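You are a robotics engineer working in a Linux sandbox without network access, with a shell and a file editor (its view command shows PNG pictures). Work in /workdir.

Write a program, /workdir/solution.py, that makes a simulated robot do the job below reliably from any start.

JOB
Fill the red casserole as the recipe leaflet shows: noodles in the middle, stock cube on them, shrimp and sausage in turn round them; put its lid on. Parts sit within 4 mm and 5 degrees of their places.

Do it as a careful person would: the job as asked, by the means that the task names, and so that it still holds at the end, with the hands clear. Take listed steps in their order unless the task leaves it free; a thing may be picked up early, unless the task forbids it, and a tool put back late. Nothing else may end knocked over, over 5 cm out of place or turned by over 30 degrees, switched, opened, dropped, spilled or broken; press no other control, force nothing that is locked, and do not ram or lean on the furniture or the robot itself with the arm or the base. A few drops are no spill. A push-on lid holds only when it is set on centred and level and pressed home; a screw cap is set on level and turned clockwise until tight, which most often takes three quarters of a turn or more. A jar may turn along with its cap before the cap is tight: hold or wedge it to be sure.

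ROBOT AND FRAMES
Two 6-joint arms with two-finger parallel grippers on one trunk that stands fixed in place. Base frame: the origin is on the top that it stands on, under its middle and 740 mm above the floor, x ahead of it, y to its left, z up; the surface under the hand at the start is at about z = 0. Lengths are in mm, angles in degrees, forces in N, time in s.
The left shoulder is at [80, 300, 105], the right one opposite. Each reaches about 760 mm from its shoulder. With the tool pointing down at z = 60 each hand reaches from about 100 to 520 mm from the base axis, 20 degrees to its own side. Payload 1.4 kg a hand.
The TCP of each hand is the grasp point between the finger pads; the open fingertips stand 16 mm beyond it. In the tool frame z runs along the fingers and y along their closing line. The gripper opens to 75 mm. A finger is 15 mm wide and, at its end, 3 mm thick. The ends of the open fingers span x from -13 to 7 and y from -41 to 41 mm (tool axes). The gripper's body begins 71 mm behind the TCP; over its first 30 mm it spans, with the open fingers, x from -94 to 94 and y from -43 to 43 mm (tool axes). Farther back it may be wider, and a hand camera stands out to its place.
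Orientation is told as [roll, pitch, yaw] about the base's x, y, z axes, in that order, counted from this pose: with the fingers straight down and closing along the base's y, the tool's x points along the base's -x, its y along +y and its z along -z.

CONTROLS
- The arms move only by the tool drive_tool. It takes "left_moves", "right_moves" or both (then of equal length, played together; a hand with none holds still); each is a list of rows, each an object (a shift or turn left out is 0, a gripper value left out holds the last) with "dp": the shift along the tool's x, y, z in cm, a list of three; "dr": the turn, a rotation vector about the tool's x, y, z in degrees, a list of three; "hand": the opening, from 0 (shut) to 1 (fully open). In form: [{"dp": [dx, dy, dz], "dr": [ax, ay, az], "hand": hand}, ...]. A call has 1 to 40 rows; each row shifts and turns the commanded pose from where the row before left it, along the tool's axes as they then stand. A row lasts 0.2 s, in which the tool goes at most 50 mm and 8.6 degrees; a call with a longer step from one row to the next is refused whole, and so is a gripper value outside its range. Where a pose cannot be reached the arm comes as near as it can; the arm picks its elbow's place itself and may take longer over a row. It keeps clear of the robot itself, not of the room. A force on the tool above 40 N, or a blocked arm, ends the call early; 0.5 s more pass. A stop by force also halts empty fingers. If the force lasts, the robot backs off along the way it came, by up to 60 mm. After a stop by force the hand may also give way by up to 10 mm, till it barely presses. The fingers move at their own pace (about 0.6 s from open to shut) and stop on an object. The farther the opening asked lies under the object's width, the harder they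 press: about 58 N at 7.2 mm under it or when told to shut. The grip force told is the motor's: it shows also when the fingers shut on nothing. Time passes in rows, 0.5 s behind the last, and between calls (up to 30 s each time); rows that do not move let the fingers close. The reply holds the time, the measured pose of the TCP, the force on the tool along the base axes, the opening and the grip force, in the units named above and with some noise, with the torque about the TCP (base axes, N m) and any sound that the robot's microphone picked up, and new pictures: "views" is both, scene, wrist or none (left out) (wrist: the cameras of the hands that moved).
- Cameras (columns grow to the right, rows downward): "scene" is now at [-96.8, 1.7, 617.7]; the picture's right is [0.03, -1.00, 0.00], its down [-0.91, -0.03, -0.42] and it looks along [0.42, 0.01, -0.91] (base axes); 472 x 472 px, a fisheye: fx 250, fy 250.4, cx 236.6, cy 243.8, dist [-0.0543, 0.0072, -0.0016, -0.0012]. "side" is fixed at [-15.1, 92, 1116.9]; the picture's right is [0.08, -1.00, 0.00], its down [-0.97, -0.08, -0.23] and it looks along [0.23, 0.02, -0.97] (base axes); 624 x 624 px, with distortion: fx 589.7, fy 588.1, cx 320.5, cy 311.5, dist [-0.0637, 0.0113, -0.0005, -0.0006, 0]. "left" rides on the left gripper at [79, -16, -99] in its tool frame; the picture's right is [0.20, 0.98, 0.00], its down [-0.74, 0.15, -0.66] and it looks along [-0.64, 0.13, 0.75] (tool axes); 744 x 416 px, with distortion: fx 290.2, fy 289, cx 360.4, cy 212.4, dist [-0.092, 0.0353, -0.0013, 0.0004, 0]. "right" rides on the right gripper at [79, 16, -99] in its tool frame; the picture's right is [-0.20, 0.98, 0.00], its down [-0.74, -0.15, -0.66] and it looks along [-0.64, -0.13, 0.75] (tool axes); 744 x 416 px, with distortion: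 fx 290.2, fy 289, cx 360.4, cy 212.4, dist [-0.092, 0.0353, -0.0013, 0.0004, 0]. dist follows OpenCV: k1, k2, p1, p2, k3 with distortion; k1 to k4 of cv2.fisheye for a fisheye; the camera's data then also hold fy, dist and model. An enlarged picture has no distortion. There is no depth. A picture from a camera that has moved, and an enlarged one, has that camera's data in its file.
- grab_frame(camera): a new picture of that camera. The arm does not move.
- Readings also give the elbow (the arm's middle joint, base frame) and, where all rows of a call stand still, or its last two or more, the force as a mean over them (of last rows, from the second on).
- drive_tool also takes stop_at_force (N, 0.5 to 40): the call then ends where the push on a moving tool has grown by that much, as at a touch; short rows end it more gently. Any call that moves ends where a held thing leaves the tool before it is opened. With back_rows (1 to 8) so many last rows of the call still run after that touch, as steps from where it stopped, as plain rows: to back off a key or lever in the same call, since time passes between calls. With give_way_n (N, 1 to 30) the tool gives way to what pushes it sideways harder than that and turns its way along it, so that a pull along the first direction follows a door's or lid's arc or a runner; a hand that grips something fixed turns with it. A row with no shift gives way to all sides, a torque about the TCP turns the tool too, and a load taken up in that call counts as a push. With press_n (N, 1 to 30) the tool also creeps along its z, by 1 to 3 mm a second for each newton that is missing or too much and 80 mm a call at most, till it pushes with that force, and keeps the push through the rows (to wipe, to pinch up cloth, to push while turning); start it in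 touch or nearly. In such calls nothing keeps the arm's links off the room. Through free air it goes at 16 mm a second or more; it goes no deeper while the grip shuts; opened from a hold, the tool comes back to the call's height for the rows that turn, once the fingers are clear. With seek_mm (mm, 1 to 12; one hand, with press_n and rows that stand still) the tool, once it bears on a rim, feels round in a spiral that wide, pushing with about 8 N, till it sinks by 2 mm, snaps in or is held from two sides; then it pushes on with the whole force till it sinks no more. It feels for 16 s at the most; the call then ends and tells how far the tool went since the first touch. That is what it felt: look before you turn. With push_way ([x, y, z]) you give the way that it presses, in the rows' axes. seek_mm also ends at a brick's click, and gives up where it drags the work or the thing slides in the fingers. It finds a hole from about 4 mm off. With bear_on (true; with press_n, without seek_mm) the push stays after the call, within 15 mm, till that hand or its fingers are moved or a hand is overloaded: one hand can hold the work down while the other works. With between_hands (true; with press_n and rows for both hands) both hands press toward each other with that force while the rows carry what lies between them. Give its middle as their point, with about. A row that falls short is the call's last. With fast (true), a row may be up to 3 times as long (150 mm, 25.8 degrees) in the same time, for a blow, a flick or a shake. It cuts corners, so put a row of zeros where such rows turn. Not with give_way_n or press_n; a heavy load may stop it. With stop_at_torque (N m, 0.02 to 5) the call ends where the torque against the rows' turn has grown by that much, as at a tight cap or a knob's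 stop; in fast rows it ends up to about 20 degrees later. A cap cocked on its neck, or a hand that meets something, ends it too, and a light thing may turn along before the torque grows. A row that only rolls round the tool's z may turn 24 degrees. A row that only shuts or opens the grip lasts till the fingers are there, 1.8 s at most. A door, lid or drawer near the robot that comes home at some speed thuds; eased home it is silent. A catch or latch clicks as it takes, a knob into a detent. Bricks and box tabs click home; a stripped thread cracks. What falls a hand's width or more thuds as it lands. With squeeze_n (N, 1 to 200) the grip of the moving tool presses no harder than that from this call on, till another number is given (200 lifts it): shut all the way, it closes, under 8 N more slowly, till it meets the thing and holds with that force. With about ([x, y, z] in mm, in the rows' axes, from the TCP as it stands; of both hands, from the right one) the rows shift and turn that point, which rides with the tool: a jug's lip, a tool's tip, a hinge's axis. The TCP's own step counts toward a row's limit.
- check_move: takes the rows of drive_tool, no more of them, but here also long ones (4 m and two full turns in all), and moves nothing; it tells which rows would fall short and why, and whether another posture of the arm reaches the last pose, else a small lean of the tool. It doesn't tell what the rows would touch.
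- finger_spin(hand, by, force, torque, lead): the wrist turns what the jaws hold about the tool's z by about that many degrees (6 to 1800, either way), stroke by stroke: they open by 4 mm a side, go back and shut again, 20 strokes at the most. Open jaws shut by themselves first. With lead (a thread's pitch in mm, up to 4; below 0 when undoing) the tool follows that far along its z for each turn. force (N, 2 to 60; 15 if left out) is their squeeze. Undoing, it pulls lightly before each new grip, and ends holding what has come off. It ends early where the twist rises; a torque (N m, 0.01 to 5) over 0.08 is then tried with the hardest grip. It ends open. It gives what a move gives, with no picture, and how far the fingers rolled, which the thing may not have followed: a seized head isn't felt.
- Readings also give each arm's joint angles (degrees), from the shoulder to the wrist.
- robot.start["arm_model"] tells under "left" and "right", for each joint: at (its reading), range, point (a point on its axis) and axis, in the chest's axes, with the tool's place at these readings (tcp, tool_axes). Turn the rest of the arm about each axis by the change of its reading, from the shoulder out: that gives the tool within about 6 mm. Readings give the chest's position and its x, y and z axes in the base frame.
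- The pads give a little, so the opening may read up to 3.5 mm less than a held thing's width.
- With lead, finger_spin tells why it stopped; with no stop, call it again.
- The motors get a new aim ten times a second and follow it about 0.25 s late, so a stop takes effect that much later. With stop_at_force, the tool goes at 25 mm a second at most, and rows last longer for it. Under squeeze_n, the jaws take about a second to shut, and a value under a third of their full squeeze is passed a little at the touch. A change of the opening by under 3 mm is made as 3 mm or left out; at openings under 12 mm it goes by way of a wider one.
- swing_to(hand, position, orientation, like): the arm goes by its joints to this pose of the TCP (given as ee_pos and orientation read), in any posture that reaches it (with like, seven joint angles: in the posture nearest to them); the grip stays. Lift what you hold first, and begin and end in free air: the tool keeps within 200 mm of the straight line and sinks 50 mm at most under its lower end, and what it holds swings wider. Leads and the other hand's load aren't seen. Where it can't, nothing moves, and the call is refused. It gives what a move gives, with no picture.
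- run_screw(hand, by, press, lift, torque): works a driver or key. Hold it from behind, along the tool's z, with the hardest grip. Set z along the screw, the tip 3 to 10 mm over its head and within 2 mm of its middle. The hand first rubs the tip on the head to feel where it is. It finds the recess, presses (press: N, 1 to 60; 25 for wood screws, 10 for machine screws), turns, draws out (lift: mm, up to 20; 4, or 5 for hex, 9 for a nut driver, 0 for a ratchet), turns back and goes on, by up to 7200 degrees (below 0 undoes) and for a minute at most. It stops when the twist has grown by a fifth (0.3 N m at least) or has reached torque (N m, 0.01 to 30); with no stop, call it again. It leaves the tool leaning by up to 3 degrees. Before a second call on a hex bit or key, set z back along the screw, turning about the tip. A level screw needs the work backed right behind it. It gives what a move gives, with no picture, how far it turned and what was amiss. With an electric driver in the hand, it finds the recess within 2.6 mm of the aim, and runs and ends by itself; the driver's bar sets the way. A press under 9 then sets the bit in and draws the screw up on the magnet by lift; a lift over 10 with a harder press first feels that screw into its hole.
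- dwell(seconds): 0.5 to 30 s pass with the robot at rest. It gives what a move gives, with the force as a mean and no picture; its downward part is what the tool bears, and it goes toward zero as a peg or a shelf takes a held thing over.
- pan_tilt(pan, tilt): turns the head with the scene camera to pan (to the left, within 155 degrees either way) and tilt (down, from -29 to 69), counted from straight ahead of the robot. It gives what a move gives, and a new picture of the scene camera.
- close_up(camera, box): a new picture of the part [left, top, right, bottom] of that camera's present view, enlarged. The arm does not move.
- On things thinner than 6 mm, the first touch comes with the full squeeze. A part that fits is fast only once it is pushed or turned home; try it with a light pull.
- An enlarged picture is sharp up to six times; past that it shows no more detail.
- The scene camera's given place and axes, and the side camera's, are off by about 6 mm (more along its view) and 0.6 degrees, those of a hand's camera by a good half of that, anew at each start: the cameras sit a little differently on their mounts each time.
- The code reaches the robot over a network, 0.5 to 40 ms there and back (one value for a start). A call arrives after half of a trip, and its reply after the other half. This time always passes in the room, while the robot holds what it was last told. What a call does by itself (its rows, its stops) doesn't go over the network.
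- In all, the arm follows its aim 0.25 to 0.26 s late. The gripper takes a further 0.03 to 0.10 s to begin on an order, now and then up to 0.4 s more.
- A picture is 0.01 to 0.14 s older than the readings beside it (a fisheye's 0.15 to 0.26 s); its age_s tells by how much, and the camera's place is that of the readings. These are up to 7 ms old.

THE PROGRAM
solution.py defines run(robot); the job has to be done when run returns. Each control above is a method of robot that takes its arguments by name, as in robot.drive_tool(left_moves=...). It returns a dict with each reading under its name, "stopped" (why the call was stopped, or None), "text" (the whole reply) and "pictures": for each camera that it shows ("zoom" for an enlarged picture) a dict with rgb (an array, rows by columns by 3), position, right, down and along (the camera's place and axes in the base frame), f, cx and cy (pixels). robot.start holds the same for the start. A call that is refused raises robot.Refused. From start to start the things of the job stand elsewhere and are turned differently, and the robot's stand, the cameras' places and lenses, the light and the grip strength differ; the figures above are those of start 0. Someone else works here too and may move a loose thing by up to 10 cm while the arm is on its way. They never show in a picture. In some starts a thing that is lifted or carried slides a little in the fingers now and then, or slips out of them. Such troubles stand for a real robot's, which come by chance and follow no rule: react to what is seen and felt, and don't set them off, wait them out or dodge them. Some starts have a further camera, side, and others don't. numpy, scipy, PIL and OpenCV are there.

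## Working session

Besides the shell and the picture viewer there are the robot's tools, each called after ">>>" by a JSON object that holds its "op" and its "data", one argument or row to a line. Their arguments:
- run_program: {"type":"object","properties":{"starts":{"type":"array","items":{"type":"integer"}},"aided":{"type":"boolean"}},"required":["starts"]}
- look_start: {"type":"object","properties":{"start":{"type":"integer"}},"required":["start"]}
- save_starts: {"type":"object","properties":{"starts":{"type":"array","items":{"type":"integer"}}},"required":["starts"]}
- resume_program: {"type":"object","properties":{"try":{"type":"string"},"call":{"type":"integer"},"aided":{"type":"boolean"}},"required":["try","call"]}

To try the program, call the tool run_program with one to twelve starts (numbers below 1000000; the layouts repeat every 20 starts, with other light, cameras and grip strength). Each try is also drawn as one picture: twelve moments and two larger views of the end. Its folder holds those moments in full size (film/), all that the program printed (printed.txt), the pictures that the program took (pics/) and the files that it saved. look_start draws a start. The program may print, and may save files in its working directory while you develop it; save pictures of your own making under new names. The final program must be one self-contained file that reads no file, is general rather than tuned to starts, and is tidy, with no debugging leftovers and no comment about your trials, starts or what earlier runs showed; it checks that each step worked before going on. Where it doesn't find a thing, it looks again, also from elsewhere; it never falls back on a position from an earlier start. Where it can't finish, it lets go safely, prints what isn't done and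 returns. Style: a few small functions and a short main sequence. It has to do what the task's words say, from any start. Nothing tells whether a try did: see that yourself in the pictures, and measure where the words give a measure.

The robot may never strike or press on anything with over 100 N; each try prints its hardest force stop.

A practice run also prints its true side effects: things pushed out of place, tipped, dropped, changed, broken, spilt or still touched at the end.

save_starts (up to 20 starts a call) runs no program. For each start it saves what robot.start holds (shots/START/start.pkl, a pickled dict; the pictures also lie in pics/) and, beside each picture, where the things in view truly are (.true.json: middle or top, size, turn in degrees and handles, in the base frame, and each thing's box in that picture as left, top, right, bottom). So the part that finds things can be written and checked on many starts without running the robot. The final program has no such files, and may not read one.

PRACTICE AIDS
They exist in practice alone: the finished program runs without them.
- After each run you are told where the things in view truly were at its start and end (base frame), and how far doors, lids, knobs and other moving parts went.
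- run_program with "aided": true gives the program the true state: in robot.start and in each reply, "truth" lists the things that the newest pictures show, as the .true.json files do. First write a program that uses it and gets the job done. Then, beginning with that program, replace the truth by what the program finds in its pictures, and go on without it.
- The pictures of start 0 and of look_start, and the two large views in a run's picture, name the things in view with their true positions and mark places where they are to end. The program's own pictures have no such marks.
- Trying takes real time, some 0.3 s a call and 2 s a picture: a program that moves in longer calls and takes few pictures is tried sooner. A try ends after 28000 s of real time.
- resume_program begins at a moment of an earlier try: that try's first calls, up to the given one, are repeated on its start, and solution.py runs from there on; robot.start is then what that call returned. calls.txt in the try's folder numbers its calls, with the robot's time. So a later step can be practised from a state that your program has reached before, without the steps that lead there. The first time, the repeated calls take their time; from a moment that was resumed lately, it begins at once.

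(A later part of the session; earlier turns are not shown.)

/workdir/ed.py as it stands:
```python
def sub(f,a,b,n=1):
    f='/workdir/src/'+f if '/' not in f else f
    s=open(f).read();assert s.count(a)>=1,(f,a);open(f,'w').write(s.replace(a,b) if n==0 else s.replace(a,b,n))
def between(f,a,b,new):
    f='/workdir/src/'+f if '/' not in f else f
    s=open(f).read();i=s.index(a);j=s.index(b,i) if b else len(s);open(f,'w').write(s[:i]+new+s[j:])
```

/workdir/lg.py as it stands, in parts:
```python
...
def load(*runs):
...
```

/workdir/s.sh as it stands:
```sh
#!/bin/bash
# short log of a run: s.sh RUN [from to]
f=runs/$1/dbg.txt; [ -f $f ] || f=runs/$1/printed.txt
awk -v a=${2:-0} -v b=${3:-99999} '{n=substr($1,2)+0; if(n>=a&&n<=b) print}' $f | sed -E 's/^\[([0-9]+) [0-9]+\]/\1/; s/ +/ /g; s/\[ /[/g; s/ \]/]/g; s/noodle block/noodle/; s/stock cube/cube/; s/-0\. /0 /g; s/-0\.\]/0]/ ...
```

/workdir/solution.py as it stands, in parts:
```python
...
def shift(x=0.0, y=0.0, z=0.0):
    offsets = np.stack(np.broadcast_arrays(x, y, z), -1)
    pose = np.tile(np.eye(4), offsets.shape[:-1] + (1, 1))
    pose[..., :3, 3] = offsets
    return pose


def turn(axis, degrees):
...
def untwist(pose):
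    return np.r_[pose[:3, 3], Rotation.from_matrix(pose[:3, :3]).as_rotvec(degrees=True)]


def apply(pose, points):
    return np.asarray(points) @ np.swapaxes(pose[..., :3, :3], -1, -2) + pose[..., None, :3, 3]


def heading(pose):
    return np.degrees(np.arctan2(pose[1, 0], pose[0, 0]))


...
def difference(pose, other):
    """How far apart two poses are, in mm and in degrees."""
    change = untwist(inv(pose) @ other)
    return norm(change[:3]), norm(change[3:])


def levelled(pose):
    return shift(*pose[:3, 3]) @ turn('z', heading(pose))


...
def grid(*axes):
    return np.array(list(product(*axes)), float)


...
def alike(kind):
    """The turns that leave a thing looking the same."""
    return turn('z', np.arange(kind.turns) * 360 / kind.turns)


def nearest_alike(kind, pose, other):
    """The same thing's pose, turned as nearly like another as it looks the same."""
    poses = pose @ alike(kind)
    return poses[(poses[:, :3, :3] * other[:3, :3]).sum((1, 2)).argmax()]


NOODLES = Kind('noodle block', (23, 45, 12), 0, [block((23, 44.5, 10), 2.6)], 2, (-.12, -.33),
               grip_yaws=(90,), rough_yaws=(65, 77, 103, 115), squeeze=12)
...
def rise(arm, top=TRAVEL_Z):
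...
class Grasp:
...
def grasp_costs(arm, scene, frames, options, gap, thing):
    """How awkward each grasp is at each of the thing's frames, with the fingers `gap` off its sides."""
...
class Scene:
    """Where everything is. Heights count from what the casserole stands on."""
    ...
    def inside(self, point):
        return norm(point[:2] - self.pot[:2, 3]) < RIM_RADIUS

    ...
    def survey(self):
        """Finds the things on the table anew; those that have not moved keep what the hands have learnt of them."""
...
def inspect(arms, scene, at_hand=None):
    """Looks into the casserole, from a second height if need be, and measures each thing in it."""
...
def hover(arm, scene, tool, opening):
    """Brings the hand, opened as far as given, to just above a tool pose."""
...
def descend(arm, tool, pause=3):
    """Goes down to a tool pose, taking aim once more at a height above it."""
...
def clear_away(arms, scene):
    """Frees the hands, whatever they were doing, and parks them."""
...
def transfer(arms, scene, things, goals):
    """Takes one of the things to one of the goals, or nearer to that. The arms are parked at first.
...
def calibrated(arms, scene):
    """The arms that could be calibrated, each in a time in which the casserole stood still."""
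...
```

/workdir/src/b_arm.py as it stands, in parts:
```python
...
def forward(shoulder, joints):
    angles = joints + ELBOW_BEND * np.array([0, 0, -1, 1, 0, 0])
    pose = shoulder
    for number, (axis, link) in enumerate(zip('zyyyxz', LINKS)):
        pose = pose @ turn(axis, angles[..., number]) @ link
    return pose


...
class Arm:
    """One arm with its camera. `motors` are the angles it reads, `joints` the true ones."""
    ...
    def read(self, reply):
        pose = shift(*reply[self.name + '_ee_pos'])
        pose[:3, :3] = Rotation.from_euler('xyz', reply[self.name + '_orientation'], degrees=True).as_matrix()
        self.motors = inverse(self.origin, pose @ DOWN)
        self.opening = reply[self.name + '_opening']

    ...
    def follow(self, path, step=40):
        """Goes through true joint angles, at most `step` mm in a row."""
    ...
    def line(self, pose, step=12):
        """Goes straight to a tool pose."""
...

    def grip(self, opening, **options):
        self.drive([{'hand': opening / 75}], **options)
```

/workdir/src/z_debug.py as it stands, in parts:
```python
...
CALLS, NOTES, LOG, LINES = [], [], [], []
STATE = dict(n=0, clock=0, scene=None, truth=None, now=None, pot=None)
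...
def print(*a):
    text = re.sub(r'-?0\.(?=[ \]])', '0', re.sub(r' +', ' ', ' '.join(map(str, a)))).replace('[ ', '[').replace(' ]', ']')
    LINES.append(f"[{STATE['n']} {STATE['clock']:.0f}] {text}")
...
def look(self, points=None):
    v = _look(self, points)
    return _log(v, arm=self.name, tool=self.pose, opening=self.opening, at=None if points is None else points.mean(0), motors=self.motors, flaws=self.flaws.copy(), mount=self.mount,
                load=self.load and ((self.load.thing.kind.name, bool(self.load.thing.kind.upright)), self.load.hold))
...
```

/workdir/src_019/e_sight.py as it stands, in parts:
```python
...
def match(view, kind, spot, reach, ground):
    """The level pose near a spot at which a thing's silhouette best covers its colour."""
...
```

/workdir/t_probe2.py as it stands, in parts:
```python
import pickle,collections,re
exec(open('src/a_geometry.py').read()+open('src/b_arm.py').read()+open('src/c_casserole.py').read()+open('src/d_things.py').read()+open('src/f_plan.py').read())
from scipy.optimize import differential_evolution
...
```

```bash
cd /workdir && cat > t50.py <<'E'
# collateral moves: things (not the held one) that changed between calls
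import pickle,sys,os,re,numpy as np
for name in sys.argv[1:]:
    C=pickle.load(open(f'runs/{name}/calls.pkl','rb'))[0]
    f=f'runs/{name}/dbg.txt'
    if not os.path.exists(f): f=f'runs/{name}/printed.txt'
    lines=[(int(m[1]),re.sub(' +',' ',m[2])) for x in open(f) if (m:=re.match(r'\[(\d+) \d+\] (.*)',x))]
    ev=[(n,x.strip()) for n,x in lines if re.match(r' ?(move|push| ?hover| ?grip| ?held| ?down)',x)]
    last=None;acc={}
    for c in C:
        T=[(t['name'],np.array(t['centre']),t['yaw'],t['tilt']) for t in c[3] or []]
        if last and c[1]=='drive_tool' and len(T)==len(last):
            e=[x for x in ev if x[0]<c[0]]
            if e:
                mv=[x for x in e if x[1].startswith(('move','push'))][-1];kind=mv[1].split()[1] if mv[1].startswith('move') else 'noodle'
                for i,(a,b) in enumerate(zip(T,last)):
                    if a[0]==b[0] and kind not in a[0] and (np.abs(a[1]-b[1]).max()>0 or a[2]!=b[2]):
                        k=(mv,e[-1][1].split()[0],a[0].split()[-2:][0],i);acc.setdefault(k,[c[0],np.zeros(4),b[1]]);acc[k][1]+=np.r_[a[1]-b[1],(a[2]-b[2]+180)%360-180]
        last=T
    for k,(n,d,p) in acc.items():
        if np.abs(d[:3]).max()>=2 or abs(d[3])>=3: print(name[4:],n,k[0][1][:62].replace('.',''),'| after',k[1],'|',k[2],p[:2].astype(int),d.astype(int))
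E
python3 t50.py 021_start0 021_start1 021_start2 021_start5 021_start8 021_start19 021_start3 021_start14 | sed -E 's/ +/ /g; s/\[ /[/g'
```

```text
start0 166 move noodle block [346 -39 21] left 20 -> [265 189 17] 0 | after down | steel [383 -407] [-1 -87 0 0]
start0 288 move shrimp [147 -20 17] left 17 -> [238 233 12] 00 | after down | steel [383 -407] [-1 -45 0 0]
start0 288 move shrimp [147 -20 17] left 17 -> [238 233 12] 00 | after down | steel [382 -452] [0 -42 0 0]
start0 349 move shrimp [289 81 13] right 23 -> [291 80 12] 00 | after hover | noodle [272 124] [-6 0 0 -1]
start0 542 move sausage [268 -92 23] left 10 -> [194 186 19] 00 | after down | steel [383 -407] [-1 -45 0 0]
start0 542 move sausage [268 -92 23] left 10 -> [194 186 19] 00 | after down | steel [382 -452] [0 -42 0 0]
start0 562 move sausage [192 189 19] left 14 -> [194 186 19] 00 | after move | steel [382 -452] [1 45 0 0]
start0 562 move sausage [192 189 19] left 14 -> [194 186 19] 00 | after move | steel [382 -494] [0 42 0 0]
start0 587 move sausage [192 189 19] left 14 -> [194 186 19] 00 | after down | steel [383 -407] [-1 -45 0 0]
start0 587 move sausage [192 189 19] left 14 -> [194 186 19] 00 | after down | steel [382 -452] [0 -42 0 0]
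start0 869 move sausage [216 -39 23] left 11 -> [335 127 19] 00 | after down | steel [383 -407] [-1 -87 0 0]
start0 1041 move stock cube [267 158 38] left 12 -> [265 156 38] 00 | after move | steel [382 -452] [1 45 0 0]
start0 1132 move stock cube [262 155 38] left 10 -> [265 156 38] 00 | after move | steel [382 -494] [1 87 0 0]
start0 1304 move lid [240 410 52] left 5 -> [265 156 110] 00 | after down | steel [383 -407] [-1 -87 0 0]
start0 1346 move lid [264 154 112] left 9 -> [265 156 110] 00 | after down | steel [383 -407] [-1 -87 0 0]
start1 222 move shrimp [203 -149 17] left 18 -> [185 151 12] 00 | after held | steel [382 -502] [1 45 0 0]
start1 233 move shrimp [203 -149 17] left 18 -> [185 151 12] 00 | after down | steel [383 -457] [-1 -45 0 0]
start1 305 move shrimp [205 -91 17] right 41 -> [287 99 12] 00 | after down | noodle [215 53] [0 -2 0 -1]
start1 528 move sausage [105 -207 23] left 21 -> [280 43 19] 00 | after down | steel [382 -502] [1 45 0 0]
start1 534 move sausage [283 42 19] left 16 -> [280 43 19] 00 | after move | steel [382 -502] [1 45 0 0]
start1 880 move sausage [283 42 19] right 12 -> [280 43 19] 00 | after hover | noodle [218 57] [0 2 0 2]
start1 880 move sausage [283 42 19] right 12 -> [280 43 19] 00 | after hover | noodle [218 103] [0 2 0 2]
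start1 1001 push left [0 45] 17 190 | after push | stock [219 81] [-3 2 0 1]
start1 1025 move stock cube [210 79 38] left 9 -> [210 74 38] 00 | after move | steel [382 -502] [1 45 0 0]
start2 78 move noodle block [415 -54 21] left 7 -> [383 178 17] 0 | after grip | sausage [315 -254] [-62 -62 0 -9]
start2 230 move shrimp [337 -28 17] left 17 -> [356 230 12] 00 | after grip | sausage [315 -254] [-62 -62 0 -9]
start2 235 move shrimp [337 -28 17] left 17 -> [356 230 12] 00 | after held | noodle [369 175] [2 0 0 -1]
start2 265 move shrimp [273 -1 17] left 24 -> [459 181 12] 00 | after grip | sausage [315 -254] [-62 -62 0 -9]
start2 368 move shrimp [209 23 8] left 17 -> [307 127 12] 00 | after grip | sausage [253 -254] [0 -62 0 9]
start2 525 move sausage [679 -179 14] right 21 -> [412 225 19] 00 | after move | skewer [643 -450] [5 -2 0 -1]
start2 600 move sausage [630 -65 14] right 34 -> [412 225 19] 00 | after grip | pepper [377 -254] [-62 -62 0 -9]
start2 688 move sausage [408 217 19] left 26 -> [412 225 19] 00 | after hover | noodle [371 174] [-4 -1 0 0]
start5 229 move shrimp [269 -99 17] right 19 -> [238 126 12] 00 | after move | sausage [203 -316] [62 62 0 9]
start5 287 move shrimp [265 -26 17] left 20 -> [293 227 12] 00 | after hover | stock [479 -195] [-2 -2 -1 -4]
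start5 298 move shrimp [265 -26 17] left 20 -> [293 227 12] 00 | after held | noodle [313 175] [2 0 0 0]
start5 305 move shrimp [265 -26 17] left 20 -> [293 227 12] 00 | after down | steel [433 -407] [-1 -45 0 0]
start5 388 move shrimp [176 -18 17] right 52 -> [240 -94 16] 00 | after move | sausage [203 -316] [62 62 0 9]
start5 403 move shrimp [176 -18 17] right 52 -> [240 -94 16] 00 | after grip | sausage [203 -254] [62 0 0 18]
start5 403 move shrimp [176 -18 17] right 52 -> [240 -94 16] 00 | after grip | sausage [265 -254] [-62 0 0 -18]
start5 426 move shrimp [240 -95 17] right 21 -> [394 172 12] 00 | after move | sausage [265 -254] [-62 0 0 -18]
start5 426 move shrimp [240 -95 17] right 21 -> [394 172 12] 00 | after move | sausage [203 -254] [62 0 0 18]
start5 661 move shrimp [349 -48 17] right 40 -> [240 -94 16] 00 | after move | sausage [203 -316] [62 62 0 9]
start5 687 move shrimp [349 -48 17] right 40 -> [240 -94 16] 00 | after held | sausage [203 -254] [62 0 0 18]
start5 687 move shrimp [349 -48 17] right 40 -> [240 -94 16] 00 | after held | sausage [265 -254] [-62 0 0 -18]
start5 693 move shrimp [349 -48 17] right 40 -> [240 -94 16] 00 | after down | sausage [265 -254] [-62 0 0 -18]
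start5 693 move shrimp [349 -48 17] right 40 -> [240 -94 16] 00 | after down | sausage [203 -254] [62 0 0 18]
start5 704 move shrimp [239 -96 17] left 22 -> [339 71 12] 00 | after move | sausage [265 -254] [-62 0 0 -18]
start5 704 move shrimp [239 -96 17] left 22 -> [339 71 12] 00 | after move | sausage [203 -254] [62 0 0 18]
start5 728 move shrimp [239 -96 17] left 22 -> [339 71 12] 00 | after grip | sausage [203 -254] [62 0 0 18]
start5 728 move shrimp [239 -96 17] left 22 -> [339 71 12] 00 | after grip | sausage [265 -254] [-62 0 0 -18]
start5 850 move shrimp [394 170 13] left 25 -> [394 172 12] 00 | after hover | noodle [312 124] [0 -2 0 -1]
start5 869 move shrimp [394 170 13] left 25 -> [394 172 12] 00 | after grip | sausage [265 -254] [-62 -62 0 -9]
start8 108 move noodle block [304 -50 21] left 5 -> [243 143 17] 0 | after down | steel [383 -407] [-1 -87 0 0]
start8 148 move noodle block [392 -21 21] left 22 -> [245 200 17] 0 | after down | steel [383 -407] [-1 -45 0 0]
start8 222 move shrimp [170 -25 17] left 18 -> [167 142 12] 00 | after move | sausage [215 -254] [-62 0 0 -18]
start8 222 move shrimp [170 -25 17] left 18 -> [167 142 12] 00 | after move | sausage [153 -254] [62 0 0 18]
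start8 244 move shrimp [170 -25 17] left 18 -> [167 142 12] 00 | after down | steel [383 -407] [-1 -45 0 0]
start8 244 move shrimp [170 -25 17] left 18 -> [167 142 12] 00 | after down | steel [382 -452] [0 -42 0 0]
start8 258 move shrimp [168 142 13] left 23 -> [167 142 12] 00 | after move | steel [382 -452] [1 45 0 0]
start8 258 move shrimp [168 142 13] left 23 -> [167 142 12] 00 | after move | steel [382 -494] [0 42 0 0]
start8 268 move shrimp [168 142 13] left 23 -> [167 142 12] 00 | after hover | noodle [242 134] [1 3 0 -2]
start8 274 move shrimp [168 142 13] left 23 -> [167 142 12] 00 | after hover | noodle [245 180] [0 3 0 -2]
start8 277 move shrimp [168 142 13] left 23 -> [167 142 12] 00 | after grip | noodle [243 137] [3 2 0 0]
start8 277 move shrimp [168 142 13] left 23 -> [167 142 12] 00 | after grip | noodle [245 183] [1 2 0 0]
start8 290 move shrimp [168 142 13] left 23 -> [167 142 12] 00 | after down | steel [383 -407] [-1 -45 0 0]
start8 290 move shrimp [168 142 13] left 23 -> [167 142 12] 00 | after down | steel [382 -452] [0 -42 0 0]
start8 302 push left [0 45] 26 70 | after push | steel [382 -494] [1 87 0 0]
start8 315 push left [0 45] 26 70 | after push | steel [383 -407] [-1 -45 0 0]
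start8 467 move noodle block [242 148 16] left 931 -> [243 134 17] | after move | steel [382 -494] [1 87 0 0]
start8 496 move noodle block [242 148 16] left 931 -> [243 134 17] | after hover | steel [383 -407] [-1 -87 0 0]
start8 609 move noodle block [242 152 14] left 1512 -> [300 -47 21] | after move | steel [382 -494] [1 87 0 0]
start8 639 move noodle block [242 152 14] left 1512 -> [300 -47 21] | after hover | steel [383 -407] [-1 -87 0 0]
start8 653 move noodle block [242 152 15] left 916 -> [243 134 17] | after move | steel [382 -494] [1 87 0 0]
start8 682 move noodle block [242 152 15] left 916 -> [243 134 17] | after hover | steel [383 -407] [-1 -45 0 0]
start8 775 move noodle block [244 154 17] left 1229 -> [243 134 17] | after move | steel [382 -494] [1 87 0 0]
start8 802 move noodle block [244 154 17] left 1229 -> [243 134 17] | after hover | steel [383 -407] [-1 -45 0 0]
start19 87 move noodle block [275 -54 21] left 5 -> [260 127 17] 0 | after down | steel [383 -407] [-1 -87 0 0]
start19 90 move noodle block [275 -54 21] left 5 -> [260 127 17] 0 | after down | steel [383 -407] [-1 -45 0 0]
start19 96 move noodle block [260 132 17] left 5 -> [260 127 17] 0 | after move | steel [382 -494] [1 87 0 0]
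start19 136 move noodle block [260 132 17] left 5 -> [260 127 17] 0 | after down | steel [383 -407] [-1 -87 0 0]
start19 139 move noodle block [260 132 17] left 5 -> [260 127 17] 0 | after down | steel [383 -407] [-1 -45 0 0]
start19 145 move noodle block [260 131 17] left 5 -> [260 127 17] 0 | after move | steel [382 -494] [1 87 0 0]
start19 161 move noodle block [260 131 17] left 5 -> [260 127 17] 0 | after hover | steel [383 -407] [-1 -87 0 0]
start19 214 move noodle block [259 130 17] left 4 -> [260 127 17] 0 | after move | steel [382 -494] [1 87 0 0]
start19 251 move noodle block [259 130 17] left 4 -> [260 127 17] 0 | after down | steel [383 -407] [-1 -87 0 0]
start19 254 move noodle block [259 130 17] left 4 -> [260 127 17] 0 | after down | steel [383 -407] [-1 -45 0 0]
start19 333 move noodle block [286 -67 21] left 37 -> [260 183 17] 0 | after hover | steel [382 -494] [0 42 0 0]
start19 394 move noodle block [287 -67 21] left 25 -> [260 183 17] 0 | after down | steel [383 -407] [-1 -87 0 0]
start19 398 move noodle block [287 -67 21] left 25 -> [260 183 17] 0 | after down | steel [383 -407] [-1 -45 0 0]
start19 495 move shrimp [187 122 12] left 16 -> [184 123 12] 00 | after move | steel [382 -452] [1 45 0 0]
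start19 495 move shrimp [187 122 12] left 16 -> [184 123 12] 00 | after move | steel [382 -494] [0 42 0 0]
start19 504 move shrimp [187 122 12] left 16 -> [184 123 12] 00 | after hover | noodle [273 126] [2 2 0 0]
start19 535 move shrimp [187 122 12] left 16 -> [184 123 12] 00 | after down | steel [383 -407] [-1 -45 0 0]
start19 535 move shrimp [187 122 12] left 16 -> [184 123 12] 00 | after down | steel [382 -452] [0 -42 0 0]
start19 558 push left [0 45] 45 70 | after push | steel [383 -407] [-1 -45 0 0]
start19 564 move noodle block [251 129 17] left 1403 -> [261 118 17] | after move | steel [382 -494] [1 87 0 0]
start19 595 move noodle block [251 129 17] left 1403 -> [261 118 17] | after hover | steel [383 -407] [-1 -87 0 0]
start19 608 move noodle block [251 130 23] left 1219 -> [285 -66 21] | after move | steel [382 -494] [1 87 0 0]
start19 618 move noodle block [251 130 23] left 1219 -> [285 -66 21] | after hover | steel [383 -407] [-1 -87 0 0]
start19 747 move noodle block [251 128 14] left 1213 -> [261 118 17] | after move | steel [382 -494] [1 87 0 0]
start19 778 move noodle block [251 128 14] left 1213 -> [261 118 17] | after hover | steel [383 -407] [-1 -87 0 0]
start19 838 move noodle block [251 128 15] left 1328 -> [285 -66 21] | after move | steel [382 -494] [1 87 0 0]
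start19 868 move noodle block [251 128 15] left 1328 -> [285 -66 21] | after hover | steel [383 -407] [-1 -87 0 0]
start19 924 move noodle block [251 128 15] left 1304 -> [285 -66 21] | after move | steel [382 -494] [1 87 0 0]
start19 932 move noodle block [251 128 15] left 1304 -> [285 -66 21] | after hover | steel [383 -407] [-1 -87 0 0]
start3 453 move shrimp [174 12 13] left 18 -> [171 13 12] 00 | after hover | noodle [249 14] [0 2 0 -1]
start3 468 move shrimp [174 12 13] left 18 -> [171 13 12] 00 | after down | noodle [250 16] [0 -2 0 2]
start3 497 move shrimp [168 9 13] right 85 -> [165 -140 16] 00 | after hover | noodle [250 14] [1 5 0 -4]
start3 499 move shrimp [168 9 13] right 85 -> [165 -140 16] 00 | after hover | noodle [250 63] [0 2 0 -3]
start3 667 move shrimp [165 -144 17] right 17 -> [171 13 12] 00 | after move | sausage [215 -354] [-62 0 0 -18]
start3 667 move shrimp [165 -144 17] right 17 -> [171 13 12] 00 | after move | sausage [153 -354] [62 0 0 18]
start3 850 push right [23 0] 79 290 | after push | boiled [278 -40] [2 -3 0 2]
start14 58 move noodle block [355 -156 21] right 6 -> [297 24 17] | after move | sausage [203 -416] [62 62 0 9]
start14 68 move noodle block [355 -156 21] right 6 -> [297 24 17] | after hover | sausage [265 -354] [-62 -62 0 -9]
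start14 111 move noodle block [339 -182 21] right 42 -> [299 81 17] | after move | sausage [203 -416] [62 62 0 9]
start14 194 move shrimp [275 -130 17] right 17 -> [220 24 12] 00 | after down | noodle [295 24] [1 -2 -1 2]
start14 209 move shrimp [221 26 12] left 37 -> [220 24 12] 00 | after move | sausage [203 -416] [0 62 0 -9]
start14 228 move shrimp [221 26 12] left 37 -> [220 24 12] 00 | after grip | noodle [297 23] [2 1 1 -1]
start14 244 move shrimp [221 26 12] left 37 -> [220 24 12] 00 | after down | sausage [203 -416] [0 62 0 -9]
start14 275 move shrimp [527 -272 8] right 20 -> [321 -30 12] 00 | after down | noodle [299 24] [2 -2 0 3]
start14 355 move shrimp [165 -205 12] right 42 -> [225 -138 16] 0 | after move | sausage [203 -416] [62 62 0 9]
start14 380 move shrimp [165 -205 12] right 42 -> [225 -138 16] 0 | after down | sausage [265 -354] [-62 -62 0 -9]
start14 387 move shrimp [224 -136 17] right 21 -> [274 125 12] 00 | after move | sausage [203 -416] [62 62 0 9]
start14 391 move shrimp [224 -136 17] right 21 -> [274 125 12] 00 | after move | sausage [265 -354] [-62 0 0 -18]
start14 405 move shrimp [224 -136 17] right 21 -> [274 125 12] 00 | after grip | sausage [265 -354] [-62 -62 0 -9]
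start14 420 move shrimp [228 -130 17] right 22 -> [274 125 12] 00 | after move | sausage [203 -416] [62 62 0 9]
start14 424 move shrimp [228 -130 17] right 22 -> [274 125 12] 00 | after move | sausage [265 -354] [-62 0 0 -18]
start14 438 move shrimp [228 -130 17] right 22 -> [274 125 12] 00 | after grip | sausage [265 -354] [-62 -62 0 -9]
start14 453 move shrimp [231 -127 17] right 21 -> [274 125 12] 00 | after move | sausage [203 -416] [62 62 0 9]
start14 457 move shrimp [231 -127 17] right 21 -> [274 125 12] 00 | after move | sausage [265 -354] [-62 0 0 -18]
start14 473 move shrimp [231 -127 17] right 21 -> [274 125 12] 00 | after grip | sausage [265 -354] [-62 -62 0 -9]
start14 488 move shrimp [231 -132 17] right 22 -> [274 125 12] 00 | after move | sausage [203 -416] [62 62 0 9]
start14 492 move shrimp [231 -132 17] right 22 -> [274 125 12] 00 | after move | sausage [265 -354] [-62 0 0 -18]
start14 507 move shrimp [231 -132 17] right 22 -> [274 125 12] 00 | after grip | sausage [265 -354] [-62 -62 0 -9]
start14 545 move shrimp [218 29 13] left 55 -> [220 24 12] 00 | after move | sausage [203 -416] [62 62 0 9]
start14 567 move shrimp [218 29 13] left 55 -> [220 24 12] 00 | after hover | noodle [295 23] [2 -1 0 -1]
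start14 573 move shrimp [218 29 13] left 55 -> [220 24 12] 00 | after grip | noodle [297 22] [2 0 0 0]
start14 588 move shrimp [218 29 13] left 55 -> [220 24 12] 00 | after grip | sausage [265 -354] [-62 -62 0 -9]
start14 590 move shrimp [215 39 11] left 129 -> [220 24 12] 00 | after move | sausage [203 -416] [62 62 0 9]
start14 607 move shrimp [215 39 11] left 129 -> [220 24 12] 00 | after hover | noodle [299 22] [2 -1 0 0]
start14 619 move shrimp [215 39 11] left 129 -> [220 24 12] 00 | after grip | sausage [203 -416] [0 62 0 -9]
start14 619 move shrimp [215 39 11] left 129 -> [220 24 12] 00 | after grip | sausage [265 -354] [-62 -62 0 -9]
start14 646 push left [0 45] 45 80 | after push | boiled [238 16] [-7 0 0 3]
start14 709 push right [23 -30] 32 80 | after push | sausage [265 -354] [-62 -62 0 -9]
start14 774 move shrimp [210 35 13] right 219 -> [225 -138 16] 00 | after hover | sausage [203 -354] [0 -62 0 9]
start14 820 move shrimp [211 35 13] right 219 -> [225 -138 16] 00 | after hover | sausage [265 -354] [-62 -62 0 -9]
start14 909 move noodle block [295 28 14] right 1347 -> [296 15 17] | after hover | sausage [265 -354] [-62 -62 0 -9]
```

```bash
cd /workdir && python3 - <<'E'
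from ed import *
sub('b_arm.py','''    def grip(self, opening''','''    def nudge(self, point):
        """Moves the fingertips to a point near by with the wrist alone, in steps so small that they don't overshoot."""
        way = (point - self.pose[:3, 3])[:2] / norm((point - self.pose[:3, 3])[:2])
        for _ in range(10):
            now, joints, wrist = self.pose, self.joints, np.eye(6)[3:]
            lacking = (point - now[:3, 3])[:2]
            if lacking @ way < .6:
                break
            effects = [[*(pose - now)[:2, 3], heading(pose @ inv(now))] for pose in forward(self.shoulder, joints + wrist)]
            step = (lacking @ way - np.clip(lacking @ way - 1.2, 0, 2.5)) * way
            self.follow([joints + np.linalg.solve(np.transpose(effects), [*step, 0]) @ wrist], 4)

    def grip(self, opening''')
E
cat > x_push.py <<'E'


def true_noodle(scene):
    pot = shift(*STATE['pot']['centre'][:2]) @ turn('z', STATE['pot']['yaw'])
    frame = scene.pot @ inv(min(pot @ turn('z', [0, 180]), key=lambda p: difference(p, scene.pot)[1]))
    poses = [frame @ shift(*t['centre']) @ turn('z', t['yaw']) for t in STATE['now'] if 'noodle' in t['name']]
    return nearest_alike(NOODLES, min(poses, key=lambda p: norm((p - scene.pot)[:2, 3])), scene.pot)


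def run(robot):
    arms = [Arm(robot, 'left'), Arm(robot, 'right')]
    for arm in arms:
        arm.follow([arm.parked * [0, 1, 1, 1, 1, 1], arm.parked])
    scene = Scene(robot)
    arms = calibrated(arms, scene)
    scene.survey()
    move = transfer(arms, scene, [t for t in scene.things if t.kind is NOODLES], scene.pot @ shift(z=17) @ alike(NOODLES))
    inspect(arms, scene, move.arm)
    clear_away(arms, scene)
    scene.things = [t for t in scene.things if not scene.inside(t.middle)]
    # (name, direction in the tool's axes that faces the block, expected reach, tip height, tilt)
    tests = [('side', 0, 4.5, 7, 0), ('back', 90, 26, 3, 0), ('back', 90, 19, 11, 0), ('back', 90, 13, 18, 0), ('back', 90, 16, 3, 20),
             ('front', -90, 7, 7, 0), ('side', 0, 4.5, 7, 0)]
    for (name, spin, reach, tip, tilt), yaw in product(tests, (90, -90, 0, 180)):
        if name != 'side' and yaw in (0, 180):
            continue
        try:
            block_pose = true_noodle(scene)
            block_pose[2, 3] = 17
            face = levelled(block_pose) @ turn('z', yaw) @ shift(0, 45 if yaw in (0, 180) else 23)
            offs = (inv(face) @ scene.pot)[1, 3] + (45 if yaw in (0, 180) else 23)
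            options = []
            for flip in ((0, 180) if name == 'side' else (0,)):
                for t in ((0, -12, 12, -20, 20) if name == 'side' else (tilt,)):
                    hand = turn('z', flip - spin) @ turn('y', 180 + t)
                    low = apply(hand, grid((-6, 7), (0,), (16,)))[:, 2].min()
                    hand = shift(z=-12 + tip - low) @ hand
                    start = face @ shift(y=reach + (5 if name == 'side' else 11)) @ hand
                    for arm in arms:
                        options.append((grasp_costs(arm, scene, start[None], [Grasp(np.eye(4), 0)], 0, None)[0, 0] + abs(t) / 10, arm, start))
            cost, arm, start = min(options, key=lambda o: o[0])
            if cost > 60:
                print('no room', name, yaw, tip, tilt); continue
            clear_away([a for a in arms if a is not arm], scene)
            hover(arm, scene, start, 0)
            descend(arm, start)
            mid = true_noodle(scene)
            goal = start[:3, 3] - face[:3, 1] * ((5 if name == 'side' else 11) + np.clip(4 - offs, 3, 8))
            n0 = STATE['n']
            arm.nudge(goal)
            after, pose = true_noodle(scene), arm.pose
            f2 = levelled(after) @ turn('z', yaw) @ shift(0, 45 if yaw in (0, 180) else 23)
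            rise_ = 29 - apply(pose, grid((-6, 7), (0,), (16,)))[:, 2].min()
            print('push', name, yaw, arm.name, 'tilt', tilt, 'rise %.1f' % rise_, 'reach %.1f' % (inv(f2) @ pose)[1, 3], 'over %.1f' % (-(pose[:3, 3] - goal) @ face[:3, 1]),
                  'early', untwist(inv(levelled(block_pose)) @ levelled(mid))[[0, 1, 5]], 'moved', untwist(inv(levelled(mid)) @ levelled(after))[[0, 1, 5]], 'calls', STATE['n'] - n0)
            arm.line(start, 6)
            rise(arm)
            arm.look()
        except Trouble as trouble:
            print('trouble', trouble)
            clear_away(arms, scene)
    clear_away(arms, scene)
E
cat src/[a-i]_*.py x_push.py src/z_debug.py > solution.py; python3 - <<'E'
exec(open('/workdir/solution.py').read())
# which tool direction faces the block (-y of the face)?
for spin in (0,90,-90):
    hand=turn('z',-spin)@turn('y',180)
    print(spin,(inv(hand)[:3,:3]@[0,-1,0]).round(2))
for t in (20,):
    hand=turn('z',-90)@turn('y',180+t);builtins.print(apply(hand,[[-30,0,-12],[0,0,16]]))
builtins.print(LINES)
E
```

```text
[[  0.  -32.3   1. ]
 [ -0.    5.5 -15. ]]
['[0 0] 0 [0 -1. 0]', '[0 0] 90 [-1. 0 0]', '[0 0] -90 [1. 0 0]']
```

```bash
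cd /workdir && sed -i "s/('back', 90, 16, 3, 20)/('back', 90, 13, 3, -20)/" x_push.py && cat src/[a-i]_*.py x_push.py src/z_debug.py > solution.py
```

```text
(no output)
```

>>> {"op": "run_program", "data": {
  "starts": [2,7,12,13],
  "aided": true
}}

```text
start 2: the program ran to its end; ended at 623 s after 437 calls; force stops 0; side effects: none; picture: runs/024_start2/film.png
truly, at the start (base frame, mm): red casserole middle [371.0, 150.0, 34.0], turned -90.0 degrees; boiled shrimp middle [260.0, -5.0, 16.0], turned -146.0 degrees; smoked sausage chunk middle [240.0, -59.0, 23.0], turned -89.0 degrees; boiled shrimp middle [412.0, -147.0, 16.0], turned 133.0 degrees; smoked sausage chunk middle [324.0, -165.0, 23.0], turned -40.0 degrees; boiled shrimp middle [324.0, -31.0, 16.0], turned 90.0 degrees; smoked sausage chunk middle [664.0, -184.0, 14.0], turned -123.0 degrees; boiled shrimp middle [326.0, -106.0, 16.0], turned 170.0 degrees; smoked sausage chunk middle [614.0, -68.0, 14.0], turned 61.0 degrees; half noodle block middle [404.0, -58.0, 21.0], turned -3.0 degrees; half noodle block middle [486.0, -58.0, 21.0], turned 3.0 degrees; stock cube middle [481.0, -189.0, 19.0], turned 160.0 degrees; casserole lid middle [382.0, 401.0, 29.0], turned -89.0 degrees; green pepper square middle [377.0, -316.0, 11.0], turned -81.0 degrees; green pepper square middle [377.0, -254.0, 11.0], turned -90.0 degrees; small wooden board middle [376.0, -285.0, 3.0], turned -90.0 degrees
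truly, at the end (base frame, mm): red casserole middle [298.0, 141.0, 34.0], turned -89.0 degrees; boiled shrimp middle [260.0, -5.0, 16.0], turned -146.0 degrees; smoked sausage chunk middle [240.0, -59.0, 23.0], turned -89.0 degrees; boiled shrimp middle [412.0, -147.0, 16.0], turned 133.0 degrees; smoked sausage chunk middle [324.0, -165.0, 23.0], turned -40.0 degrees; boiled shrimp middle [324.0, -31.0, 16.0], turned 90.0 degrees; smoked sausage chunk middle [664.0, -184.0, 14.0], turned -123.0 degrees; boiled shrimp middle [326.0, -106.0, 16.0], turned 170.0 degrees; smoked sausage chunk middle [614.0, -68.0, 14.0], turned 61.0 degrees; half noodle block middle [303.0, 144.0, 17.0], turned -88.0 degrees; half noodle block middle [486.0, -58.0, 21.0], turned 3.0 degrees; stock cube middle [481.0, -189.0, 19.0], turned 159.0 degrees; casserole lid middle [382.0, 401.0, 29.0], turned -89.0 degrees; sausage round middle [253.0, -316.0, 17.0], turned -90.0 degrees; cayenne jar middle [251.0, 575.0, 40.0], turned -90.0 degrees; skewer stand middle [331.0, -450.0, 78.0], turned -90.0 degrees
cpu 18 again 1 []

start 7: the program ran to its end; ended at 473 s after 336 calls; force stops 0; side effects: none; picture: runs/024_start7/film.png
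truly, at the start (base frame, mm): red casserole middle [375.0, 137.0, 34.0], turned -91.0 degrees; boiled shrimp middle [267.0, -33.0, 16.0], turned -70.0 degrees; smoked sausage chunk middle [269.0, -149.0, 23.0], turned 92.0 degrees; boiled shrimp middle [405.0, -198.0, 14.0], turned -104.0 degrees; smoked sausage chunk middle [209.0, -192.0, 17.0], turned -158.0 degrees; boiled shrimp middle [324.0, -31.0, 16.0], turned 90.0 degrees; smoked sausage chunk middle [460.0, -139.0, 23.0], turned 100.0 degrees; boiled shrimp middle [340.0, -95.0, 16.0], turned -117.0 degrees; smoked sausage chunk middle [580.0, -155.0, 14.0], turned -38.0 degrees; half noodle block middle [404.0, -58.0, 21.0], turned -3.0 degrees; half noodle block middle [486.0, -58.0, 21.0], turned 3.0 degrees; stock cube middle [451.0, -191.0, 19.0], turned 45.0 degrees; casserole lid middle [378.0, 401.0, 29.0], turned -94.0 degrees; green pepper square middle [377.0, -316.0, 11.0], turned -81.0 degrees; green pepper square middle [377.0, -254.0, 11.0], turned -90.0 degrees; small wooden board middle [376.0, -285.0, 3.0], turned -90.0 degrees
truly, at the end (base frame, mm): red casserole middle [375.0, 137.0, 34.0], turned -91.0 degrees; boiled shrimp middle [267.0, -33.0, 16.0], turned -70.0 degrees; smoked sausage chunk middle [269.0, -149.0, 23.0], turned 92.0 degrees; boiled shrimp middle [405.0, -198.0, 14.0], turned -104.0 degrees; smoked sausage chunk middle [209.0, -192.0, 17.0], turned -158.0 degrees; boiled shrimp middle [324.0, -31.0, 16.0], turned 90.0 degrees; smoked sausage chunk middle [460.0, -139.0, 23.0], turned 100.0 degrees; boiled shrimp middle [340.0, -95.0, 16.0], turned -117.0 degrees; smoked sausage chunk middle [580.0, -155.0, 14.0], turned -38.0 degrees; half noodle block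 middle [374.0, 141.0, 17.0], turned 91.0 degrees; half noodle block middle [486.0, -58.0, 21.0], turned 3.0 degrees; stock cube middle [451.0, -191.0, 19.0], turned 45.0 degrees; casserole lid middle [378.0, 401.0, 29.0], turned -94.0 degrees; sausage round middle [253.0, -316.0, 17.0], turned -90.0 degrees; cayenne jar middle [251.0, 575.0, 40.0], turned -90.0 degrees; skewer stand middle [331.0, -450.0, 78.0], turned -90.0 degrees
cpu 14 again 0 []

start 12: the program ran to its end; ended at 509 s after 384 calls; force stops 0; side effects: none; picture: runs/024_start12/film.png
truly, at the start (base frame, mm): red casserole middle [354.0, 193.0, 34.0], turned -89.0 degrees; boiled shrimp middle [267.0, 17.0, 16.0], turned -70.0 degrees; smoked sausage chunk middle [212.0, -114.0, 18.0], turned -11.0 degrees; boiled shrimp middle [262.0, -45.0, 16.0], turned 10.0 degrees; smoked sausage chunk middle [324.0, -115.0, 23.0], turned -40.0 degrees; boiled shrimp middle [324.0, 19.0, 16.0], turned 90.0 degrees; smoked sausage chunk middle [411.0, -114.0, 23.0], turned 173.0 degrees; boiled shrimp middle [346.0, -55.0, 16.0], turned -100.0 degrees; smoked sausage chunk middle [520.0, -92.0, 23.0], turned 173.0 degrees; half noodle block middle [404.0, -8.0, 21.0], turned -3.0 degrees; half noodle block middle [497.0, 13.0, 21.0], turned -168.0 degrees; stock cube middle [600.0, -104.0, 10.0], turned -61.0 degrees; casserole lid middle [352.0, 459.0, 29.0], turned -87.0 degrees; green pepper square middle [377.0, -266.0, 11.0], turned -81.0 degrees; steel skewer middle [483.0, -357.0, 70.0], turned -90.0 degrees; small wooden board middle [376.0, -235.0, 3.0], turned -90.0 degrees
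truly, at the end (base frame, mm): red casserole middle [354.0, 193.0, 34.0], turned -89.0 degrees; boiled shrimp middle [267.0, 17.0, 16.0], turned -70.0 degrees; smoked sausage chunk middle [213.0, -114.0, 18.0], turned -11.0 degrees; boiled shrimp middle [262.0, -45.0, 16.0], turned 10.0 degrees; smoked sausage chunk middle [324.0, -115.0, 23.0], turned -40.0 degrees; boiled shrimp middle [324.0, 19.0, 16.0], turned 90.0 degrees; smoked sausage chunk middle [411.0, -114.0, 23.0], turned 173.0 degrees; boiled shrimp middle [346.0, -55.0, 16.0], turned -100.0 degrees; smoked sausage chunk middle [520.0, -92.0, 23.0], turned 173.0 degrees; half noodle block middle [360.0, 197.0, 17.0], turned 91.0 degrees; half noodle block middle [497.0, 13.0, 21.0], turned -168.0 degrees; stock cube middle [600.0, -104.0, 10.0], turned -61.0 degrees; casserole lid middle [352.0, 459.0, 29.0], turned -87.0 degrees; skewer stand middle [331.0, -400.0, 78.0], turned -90.0 degrees; curled shrimp middle [256.0, -535.0, 13.0], turned -99.0 degrees; sausage round middle [253.0, -266.0, 17.0], turned -90.0 degrees
cpu 14 again 0 []

start 13: the program ran to its end; ended at 584 s after 431 calls; force stops 0; side effects: none; picture: runs/024_start13/film.png
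truly, at the start (base frame, mm): red casserole middle [330.0, 189.0, 34.0], turned -90.0 degrees; boiled shrimp middle [178.0, 38.0, 16.0], turned -91.0 degrees; smoked sausage chunk middle [558.0, -57.0, 14.0], turned -95.0 degrees; boiled shrimp middle [212.0, -45.0, 16.0], turned 10.0 degrees; smoked sausage chunk middle [333.0, -126.0, 23.0], turned -85.0 degrees; boiled shrimp middle [274.0, 19.0, 16.0], turned 90.0 degrees; smoked sausage chunk middle [191.0, -113.0, 23.0], turned 53.0 degrees; boiled shrimp middle [276.0, -56.0, 16.0], turned 170.0 degrees; smoked sausage chunk middle [406.0, -115.0, 23.0], turned 60.0 degrees; half noodle block middle [354.0, -8.0, 21.0], turned -3.0 degrees; half noodle block middle [436.0, -8.0, 21.0], turned 3.0 degrees; stock cube middle [510.0, -90.0, 10.0], turned 52.0 degrees; casserole lid middle [368.0, 450.0, 29.0], turned -90.0 degrees; steel skewer middle [433.0, -357.0, 70.0], turned -90.0 degrees; three-armed spreader middle [419.0, -235.0, 14.0], turned -90.0 degrees; steel skewer middle [432.0, -402.0, 70.0], turned -90.0 degrees
truly, at the end (base frame, mm): red casserole middle [330.0, 189.0, 34.0], turned -90.0 degrees; boiled shrimp middle [178.0, 38.0, 16.0], turned -91.0 degrees; smoked sausage chunk middle [558.0, -57.0, 14.0], turned -95.0 degrees; boiled shrimp middle [212.0, -45.0, 16.0], turned 10.0 degrees; smoked sausage chunk middle [333.0, -126.0, 23.0], turned -85.0 degrees; boiled shrimp middle [274.0, 19.0, 16.0], turned 90.0 degrees; smoked sausage chunk middle [191.0, -113.0, 23.0], turned 53.0 degrees; boiled shrimp middle [276.0, -56.0, 16.0], turned 170.0 degrees; smoked sausage chunk middle [406.0, -115.0, 23.0], turned 60.0 degrees; half noodle block middle [329.0, 193.0, 17.0],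 turned 92.0 degrees; half noodle block middle [436.0, -8.0, 21.0], turned 3.0 degrees; stock cube middle [510.0, -90.0, 10.0], turned 52.0 degrees; casserole lid middle [368.0, 450.0, 29.0], turned -90.0 degrees; steel skewer middle [432.0, -402.0, 70.0], turned -90.0 degrees; skewer stand middle [281.0, -400.0, 78.0], turned -90.0 degrees; steel skewer middle [432.0, -444.0, 70.0], turned -90.0 degrees
cpu 15 again 0 []
```

```bash
cd /workdir; for s in 2 7 12 13; do echo == $s; ./s.sh 024_start$s | grep -v "ring\|size\|hover\|held\|grip\|down" | sed 's/early //; s/moved //; s/push //' | cut -c1-100; done
```

```text
== 2
26 cal left 1 [0.1 0.4] [[17.9, 10.4, 2.8, -0.2, -0.6, 0.0], [-0.3, 0.6, 0.3, 0.1, 0.0, 0.0], [1.7, 
26 Looking again: the left arm could not be calibrated
49 cal left 10 [0.2 0.5] [[22.9, 10.8, -1.1, 0.2, -0.9, 0.0], [-1.1, 3.5, 3.3, -0.4, 0.1, 0.1], [0.7
72 cal right 9 [0.2 0.6] [[20.5, 3.9, 0.3, -0.0, -0.9, 0.0], [-1.9, -2.0, 2.7, -0.1, 0.1, 0.2], [0.1
80 move noodle [416 -54 21] right 6 -> [310 145 17] 0.0
132 side 90 left tilt 0 rise 17.6 reach 4.8 over -0.3 [0 0 0] [3 -0.1 0] calls 6
147 side -90 left tilt 0 rise 16.9 reach 4.7 over -0.2 [0 0 0] [-8 -0.9 0] calls 5
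164 side 0 left tilt 0 rise 17.5 reach 4.6 over -0.2 [0 0 0] [-0.1 -6 0] calls 5
182 side 180 left tilt 0 rise 15.6 reach 5.3 over 0.2 [0 0 0] [1.2 9 0] calls 5
201 back 90 left tilt 0 rise 23.1 reach 31.0 over -11.9 [0 0 0] [0 0 0] calls 10
222 back -90 right tilt 0 rise 25.3 reach 27.5 over -4.5 [0 0 0] [0 0 0] calls 10
248 back 90 left tilt 0 rise 18.1 reach 19.0 over -2.9 [0 0 0] [4 -0.1 0] calls 10
269 back -90 right tilt 0 rise 15.7 reach 16.1 over 0.8 [0 0 0] [-3 0.1 1] calls 5
293 back 90 left tilt 0 rise 9.5 reach 13.9 over -0.8 [0 0 0] [6 -1.2 0] calls 10
296 no room back -90 18 0
311 back 90 left tilt -20 rise 18.9 reach 17.4 over 0.6 [0 0 0] [8 0.7 0] calls 3
330 back -90 right tilt -20 rise 15.5 reach 14.5 over -0.5 [0 0 0] [-9 0.3 1] calls 5
343 front 90 left tilt 0 rise 15.2 reach 7.9 over 0.1 [0 0 0] [4 -0.2 0] calls 2
364 front -90 left tilt 0 rise 13.5 reach 6.5 over -0.5 [0 0 0] [-7 0.4 0] calls 6
384 side 90 left tilt 0 rise 18.6 reach 5.0 over 0.8 [0 0 0] [5 -0.3 0] calls 6
396 side -90 left tilt 0 rise 18.4 reach 4.3 over 0.2 [0 0 0] [-8 0.4 0] calls 3
413 side 0 left tilt 0 rise 15.0 reach 4.7 over -0.4 [0 0 0] [1.6 -7.1 0] calls 4
433 side 180 left tilt 0 rise 17.1 reach 5.9 over -0.2 [0 0 0] [0.5 9 -1] calls 5
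== 7
26 cal left 9 [0.2 0.6] [[10.3, -4.5, -3.8, -0.1, -0.9, 0.0], [1.2, -2.2, 5.2, 0.7, 0.2, 0.1], [0.2,
49 cal right 10 [0.1 0.4] [[3.7, -4.4, 0.5, -0.1, -1.2, 0.0], [-3.1, 0.1, -2.2, 0.2, -0.2, 0.1], [0.
57 move noodle [411 -62 21] left 6 -> [381 133 17] 0.0
96 side 90 left tilt 0 rise 18.9 reach 5.5 over 0.1 [0 0 0] [5 0.1 0] calls 6
110 side -90 left tilt 0 rise 18.0 reach 5.6 over -0.1 [0 0 0] [-9 -1.2 0] calls 5
127 side 0 left tilt 0 rise 16.2 reach 6.2 over 1.3 [0 0 0] [0.1 -6 1] calls 6
144 side 180 left tilt 0 rise 18.1 reach 4.0 over -0.5 [0 0 0] [0 7 -1] calls 7
163 back 90 left tilt 0 rise 24.5 reach 28.4 over -10.4 [0 0 0] [0 0 0] calls 10
166 no room back -90 3 0
192 back 90 left tilt 0 rise 16.1 reach 16.8 over 0.3 [0 0 0] [6 0.1 0] calls 6
195 no room back -90 11 0
210 back 90 left tilt 0 rise 12.7 reach 14.1 over -3.1 [0 0 0] [1 0 0] calls 10
213 no room back -90 18 0
225 back 90 left tilt -20 rise 19.4 reach 15.4 over 0.5 [0 0 0] [6 1.1 0] calls 3
245 back -90 right tilt -20 rise 13.7 reach 13.3 over 0.7 [0 0 0] [-9 -0.2 0] calls 7
260 front 90 left tilt 0 rise 13.1 reach 8.0 over 0.0 [0 0 0] [6 0.1 1] calls 4
273 front -90 left tilt 0 rise 13.4 reach 7.7 over 0.3 [0 0 0] [-9 0 0] calls 3
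288 side 90 left tilt 0 rise 16.2 reach 5.3 over 0.2 [0 0 0] [9 0 0] calls 4
300 side -90 left tilt 0 rise 17.8 reach 5.9 over -0.4 [0 0 0] [-9 -1 1] calls 4
316 side 0 left tilt 0 rise 15.3 reach 7.0 over 1.5 [0 0 0] [-0.1 -7 0] calls 5
332 side 180 left tilt 0 rise 17.8 reach 3.7 over -0.1 [0 0 0] [0.2 7 -1] calls 6
== 12
26 cal left 10 [0.1 0.4] [[-5.3, 2.0, 0.4, 0.0, -0.8, 0.0], [-0.1, -4.2, -0.6, -0.1, 0.2, 0.2], [0.1
49 cal right 10 [0.2 0.6] [[8.9, -5.7, -0.4, -0.3, -0.8, -0.0], [-0.7, -2.6, -0.3, 0.2, 0.1, 0.2], [
57 move noodle [402 -10 21] left 6 -> [354 193 17] 0.0
105 side 90 left tilt 0 rise 19.1 reach 6.0 over -0.5 [0 0 0] [5 -0.1 0] calls 6
120 side -90 left tilt 0 rise 17.3 reach 6.0 over -0.5 [0 0 0] [-9 -0.8 0] calls 4
139 side 0 left tilt 0 rise 17.3 reach 4.0 over 0.4 [0 0 0] [0.9 -4 0] calls 7
156 side 180 left tilt 0 rise 16.4 reach 6.6 over -0.1 [0 0 0] [0.2 10 -1] calls 6
180 back 90 left tilt 0 rise 23.7 reach 27.1 over -8.0 [0 0 0] [0 0 0] calls 10
183 no room back -90 3 0
204 back 90 left tilt 0 rise 17.3 reach 18.6 over -0.5 [0 0 0] [6 -0.1 0] calls 8
207 no room back -90 11 0
226 back 90 left tilt 0 rise 10.3 reach 13.9 over -1.9 [0 0 0] [2 0 0] calls 10
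229 no room back -90 18 0
248 back 90 left tilt -20 rise 19.4 reach 16.4 over -0.4 [0 0 0] [6 0 0] calls 5
270 back -90 right tilt -20 rise 17.7 reach 15.4 over -0.4 [0 0 0] [-10 0 1] calls 8
283 front 90 left tilt 0 rise 15.7 reach 7.9 over 0.1 [0 0 0] [4 -0.1 0] calls 3
312 front -90 left tilt 0 rise 13.6 reach 7.3 over -2.3 [0 0 0] [-6 0.1 0] calls 10
335 side 90 left tilt 0 rise 16.0 reach 6.1 over 0.6 [0 0 0] [7 -0.2 0] calls 3
347 side -90 left tilt 0 rise 17.9 reach 5.8 over 0.8 [0 0 0] [-10.1 -1.6 0] calls 3
363 side 0 left tilt 0 rise 17.8 reach 4.6 over -0.1 [0 0 0] [-0.3 -8 0] calls 5
380 side 180 left tilt 0 rise 18.5 reach 7.1 over -0.5 [0 0 0] [0.3 10 -1] calls 5
== 13
26 cal left 10 [0.2 0.5] [[-1.9, 4.5, -1.1, 0.2, -0.5, 0.0], [-2.4, 2.9, 0.5, -0.0, 0.2, 0.3], [0.2,
49 cal right 10 [0.3 1.8] [[17.5, -2.4, -1.2, 0.0, -0.9, -0.0], [-0.2, -2.2, -5.5, 0.2, -0.1, -0.1],
57 move noodle [358 -8 21] left 5 -> [333 189 17] 0.0
106 side 90 left tilt 0 rise 15.9 reach 5.7 over -0.2 [0 0 0] [6 1 0] calls 6
120 side -90 left tilt 0 rise 19.7 reach 6.1 over -0.6 [0 0 0] [-9 -1 0] calls 5
137 side 0 left tilt 0 rise 17.4 reach 6.9 over -0.4 [0 0 0] [0 -5 0] calls 6
153 side 180 left tilt 0 rise 16.1 reach 4.0 over -0.5 [0 0 0] [0 7 0] calls 4
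172 back 90 left tilt 0 rise 23.0 reach 22.6 over -2.6 [0 0 0] [2 -1 0] calls 10
197 back -90 left tilt 0 rise 23.2 reach 25.9 over -1.9 [0 0 0] [-1 0 0] calls 10
216 back 90 left tilt 0 rise 15.8 reach 19.3 over -0.3 [0 0 0] [6 1 0] calls 4
238 back -90 left tilt 0 rise 16.4 reach 17.8 over 0.2 [0 0 0] [-7 0 0] calls 9
258 back 90 left tilt 0 rise 10.4 reach 14.1 over -0.1 [0 0 0] [8 -1 0] calls 8
277 back -90 left tilt 0 rise 8.4 reach 12.3 over -0.3 [0 0 0] [-7 0 1] calls 8
296 back 90 left tilt -20 rise 17.6 reach 16.1 over -0.1 [0 0 0] [9 0.8 0] calls 4
322 back -90 right tilt -20 rise 13.5 reach 14.4 over -0.3 [0 0 0] [-9 -0.8 -1] calls 9
340 front 90 left tilt 0 rise 13.0 reach 7.5 over -0.5 [0 0 0] [6 0 1] calls 5
364 front -90 left tilt 0 rise 13.8 reach 7.9 over -1.9 [0 0 0] [-7 0.1 0] calls 10
383 side 90 left tilt 0 rise 15.1 reach 5.2 over 0.3 [0 0 0] [7 0.9 1] calls 4
395 side -90 left tilt 0 rise 18.8 reach 6.0 over -0.5 [0 0 0] [-9 -0.7 0] calls 4
413 side 0 left tilt 0 rise 16.4 reach 6.8 over 0.7 [0 0 0] [-0.2 -6 1] calls 6
427 side 180 left tilt 0 rise 17.2 reach 3.6 over -0.1 [0 0 0] [0.4 7 -1] calls 5
```

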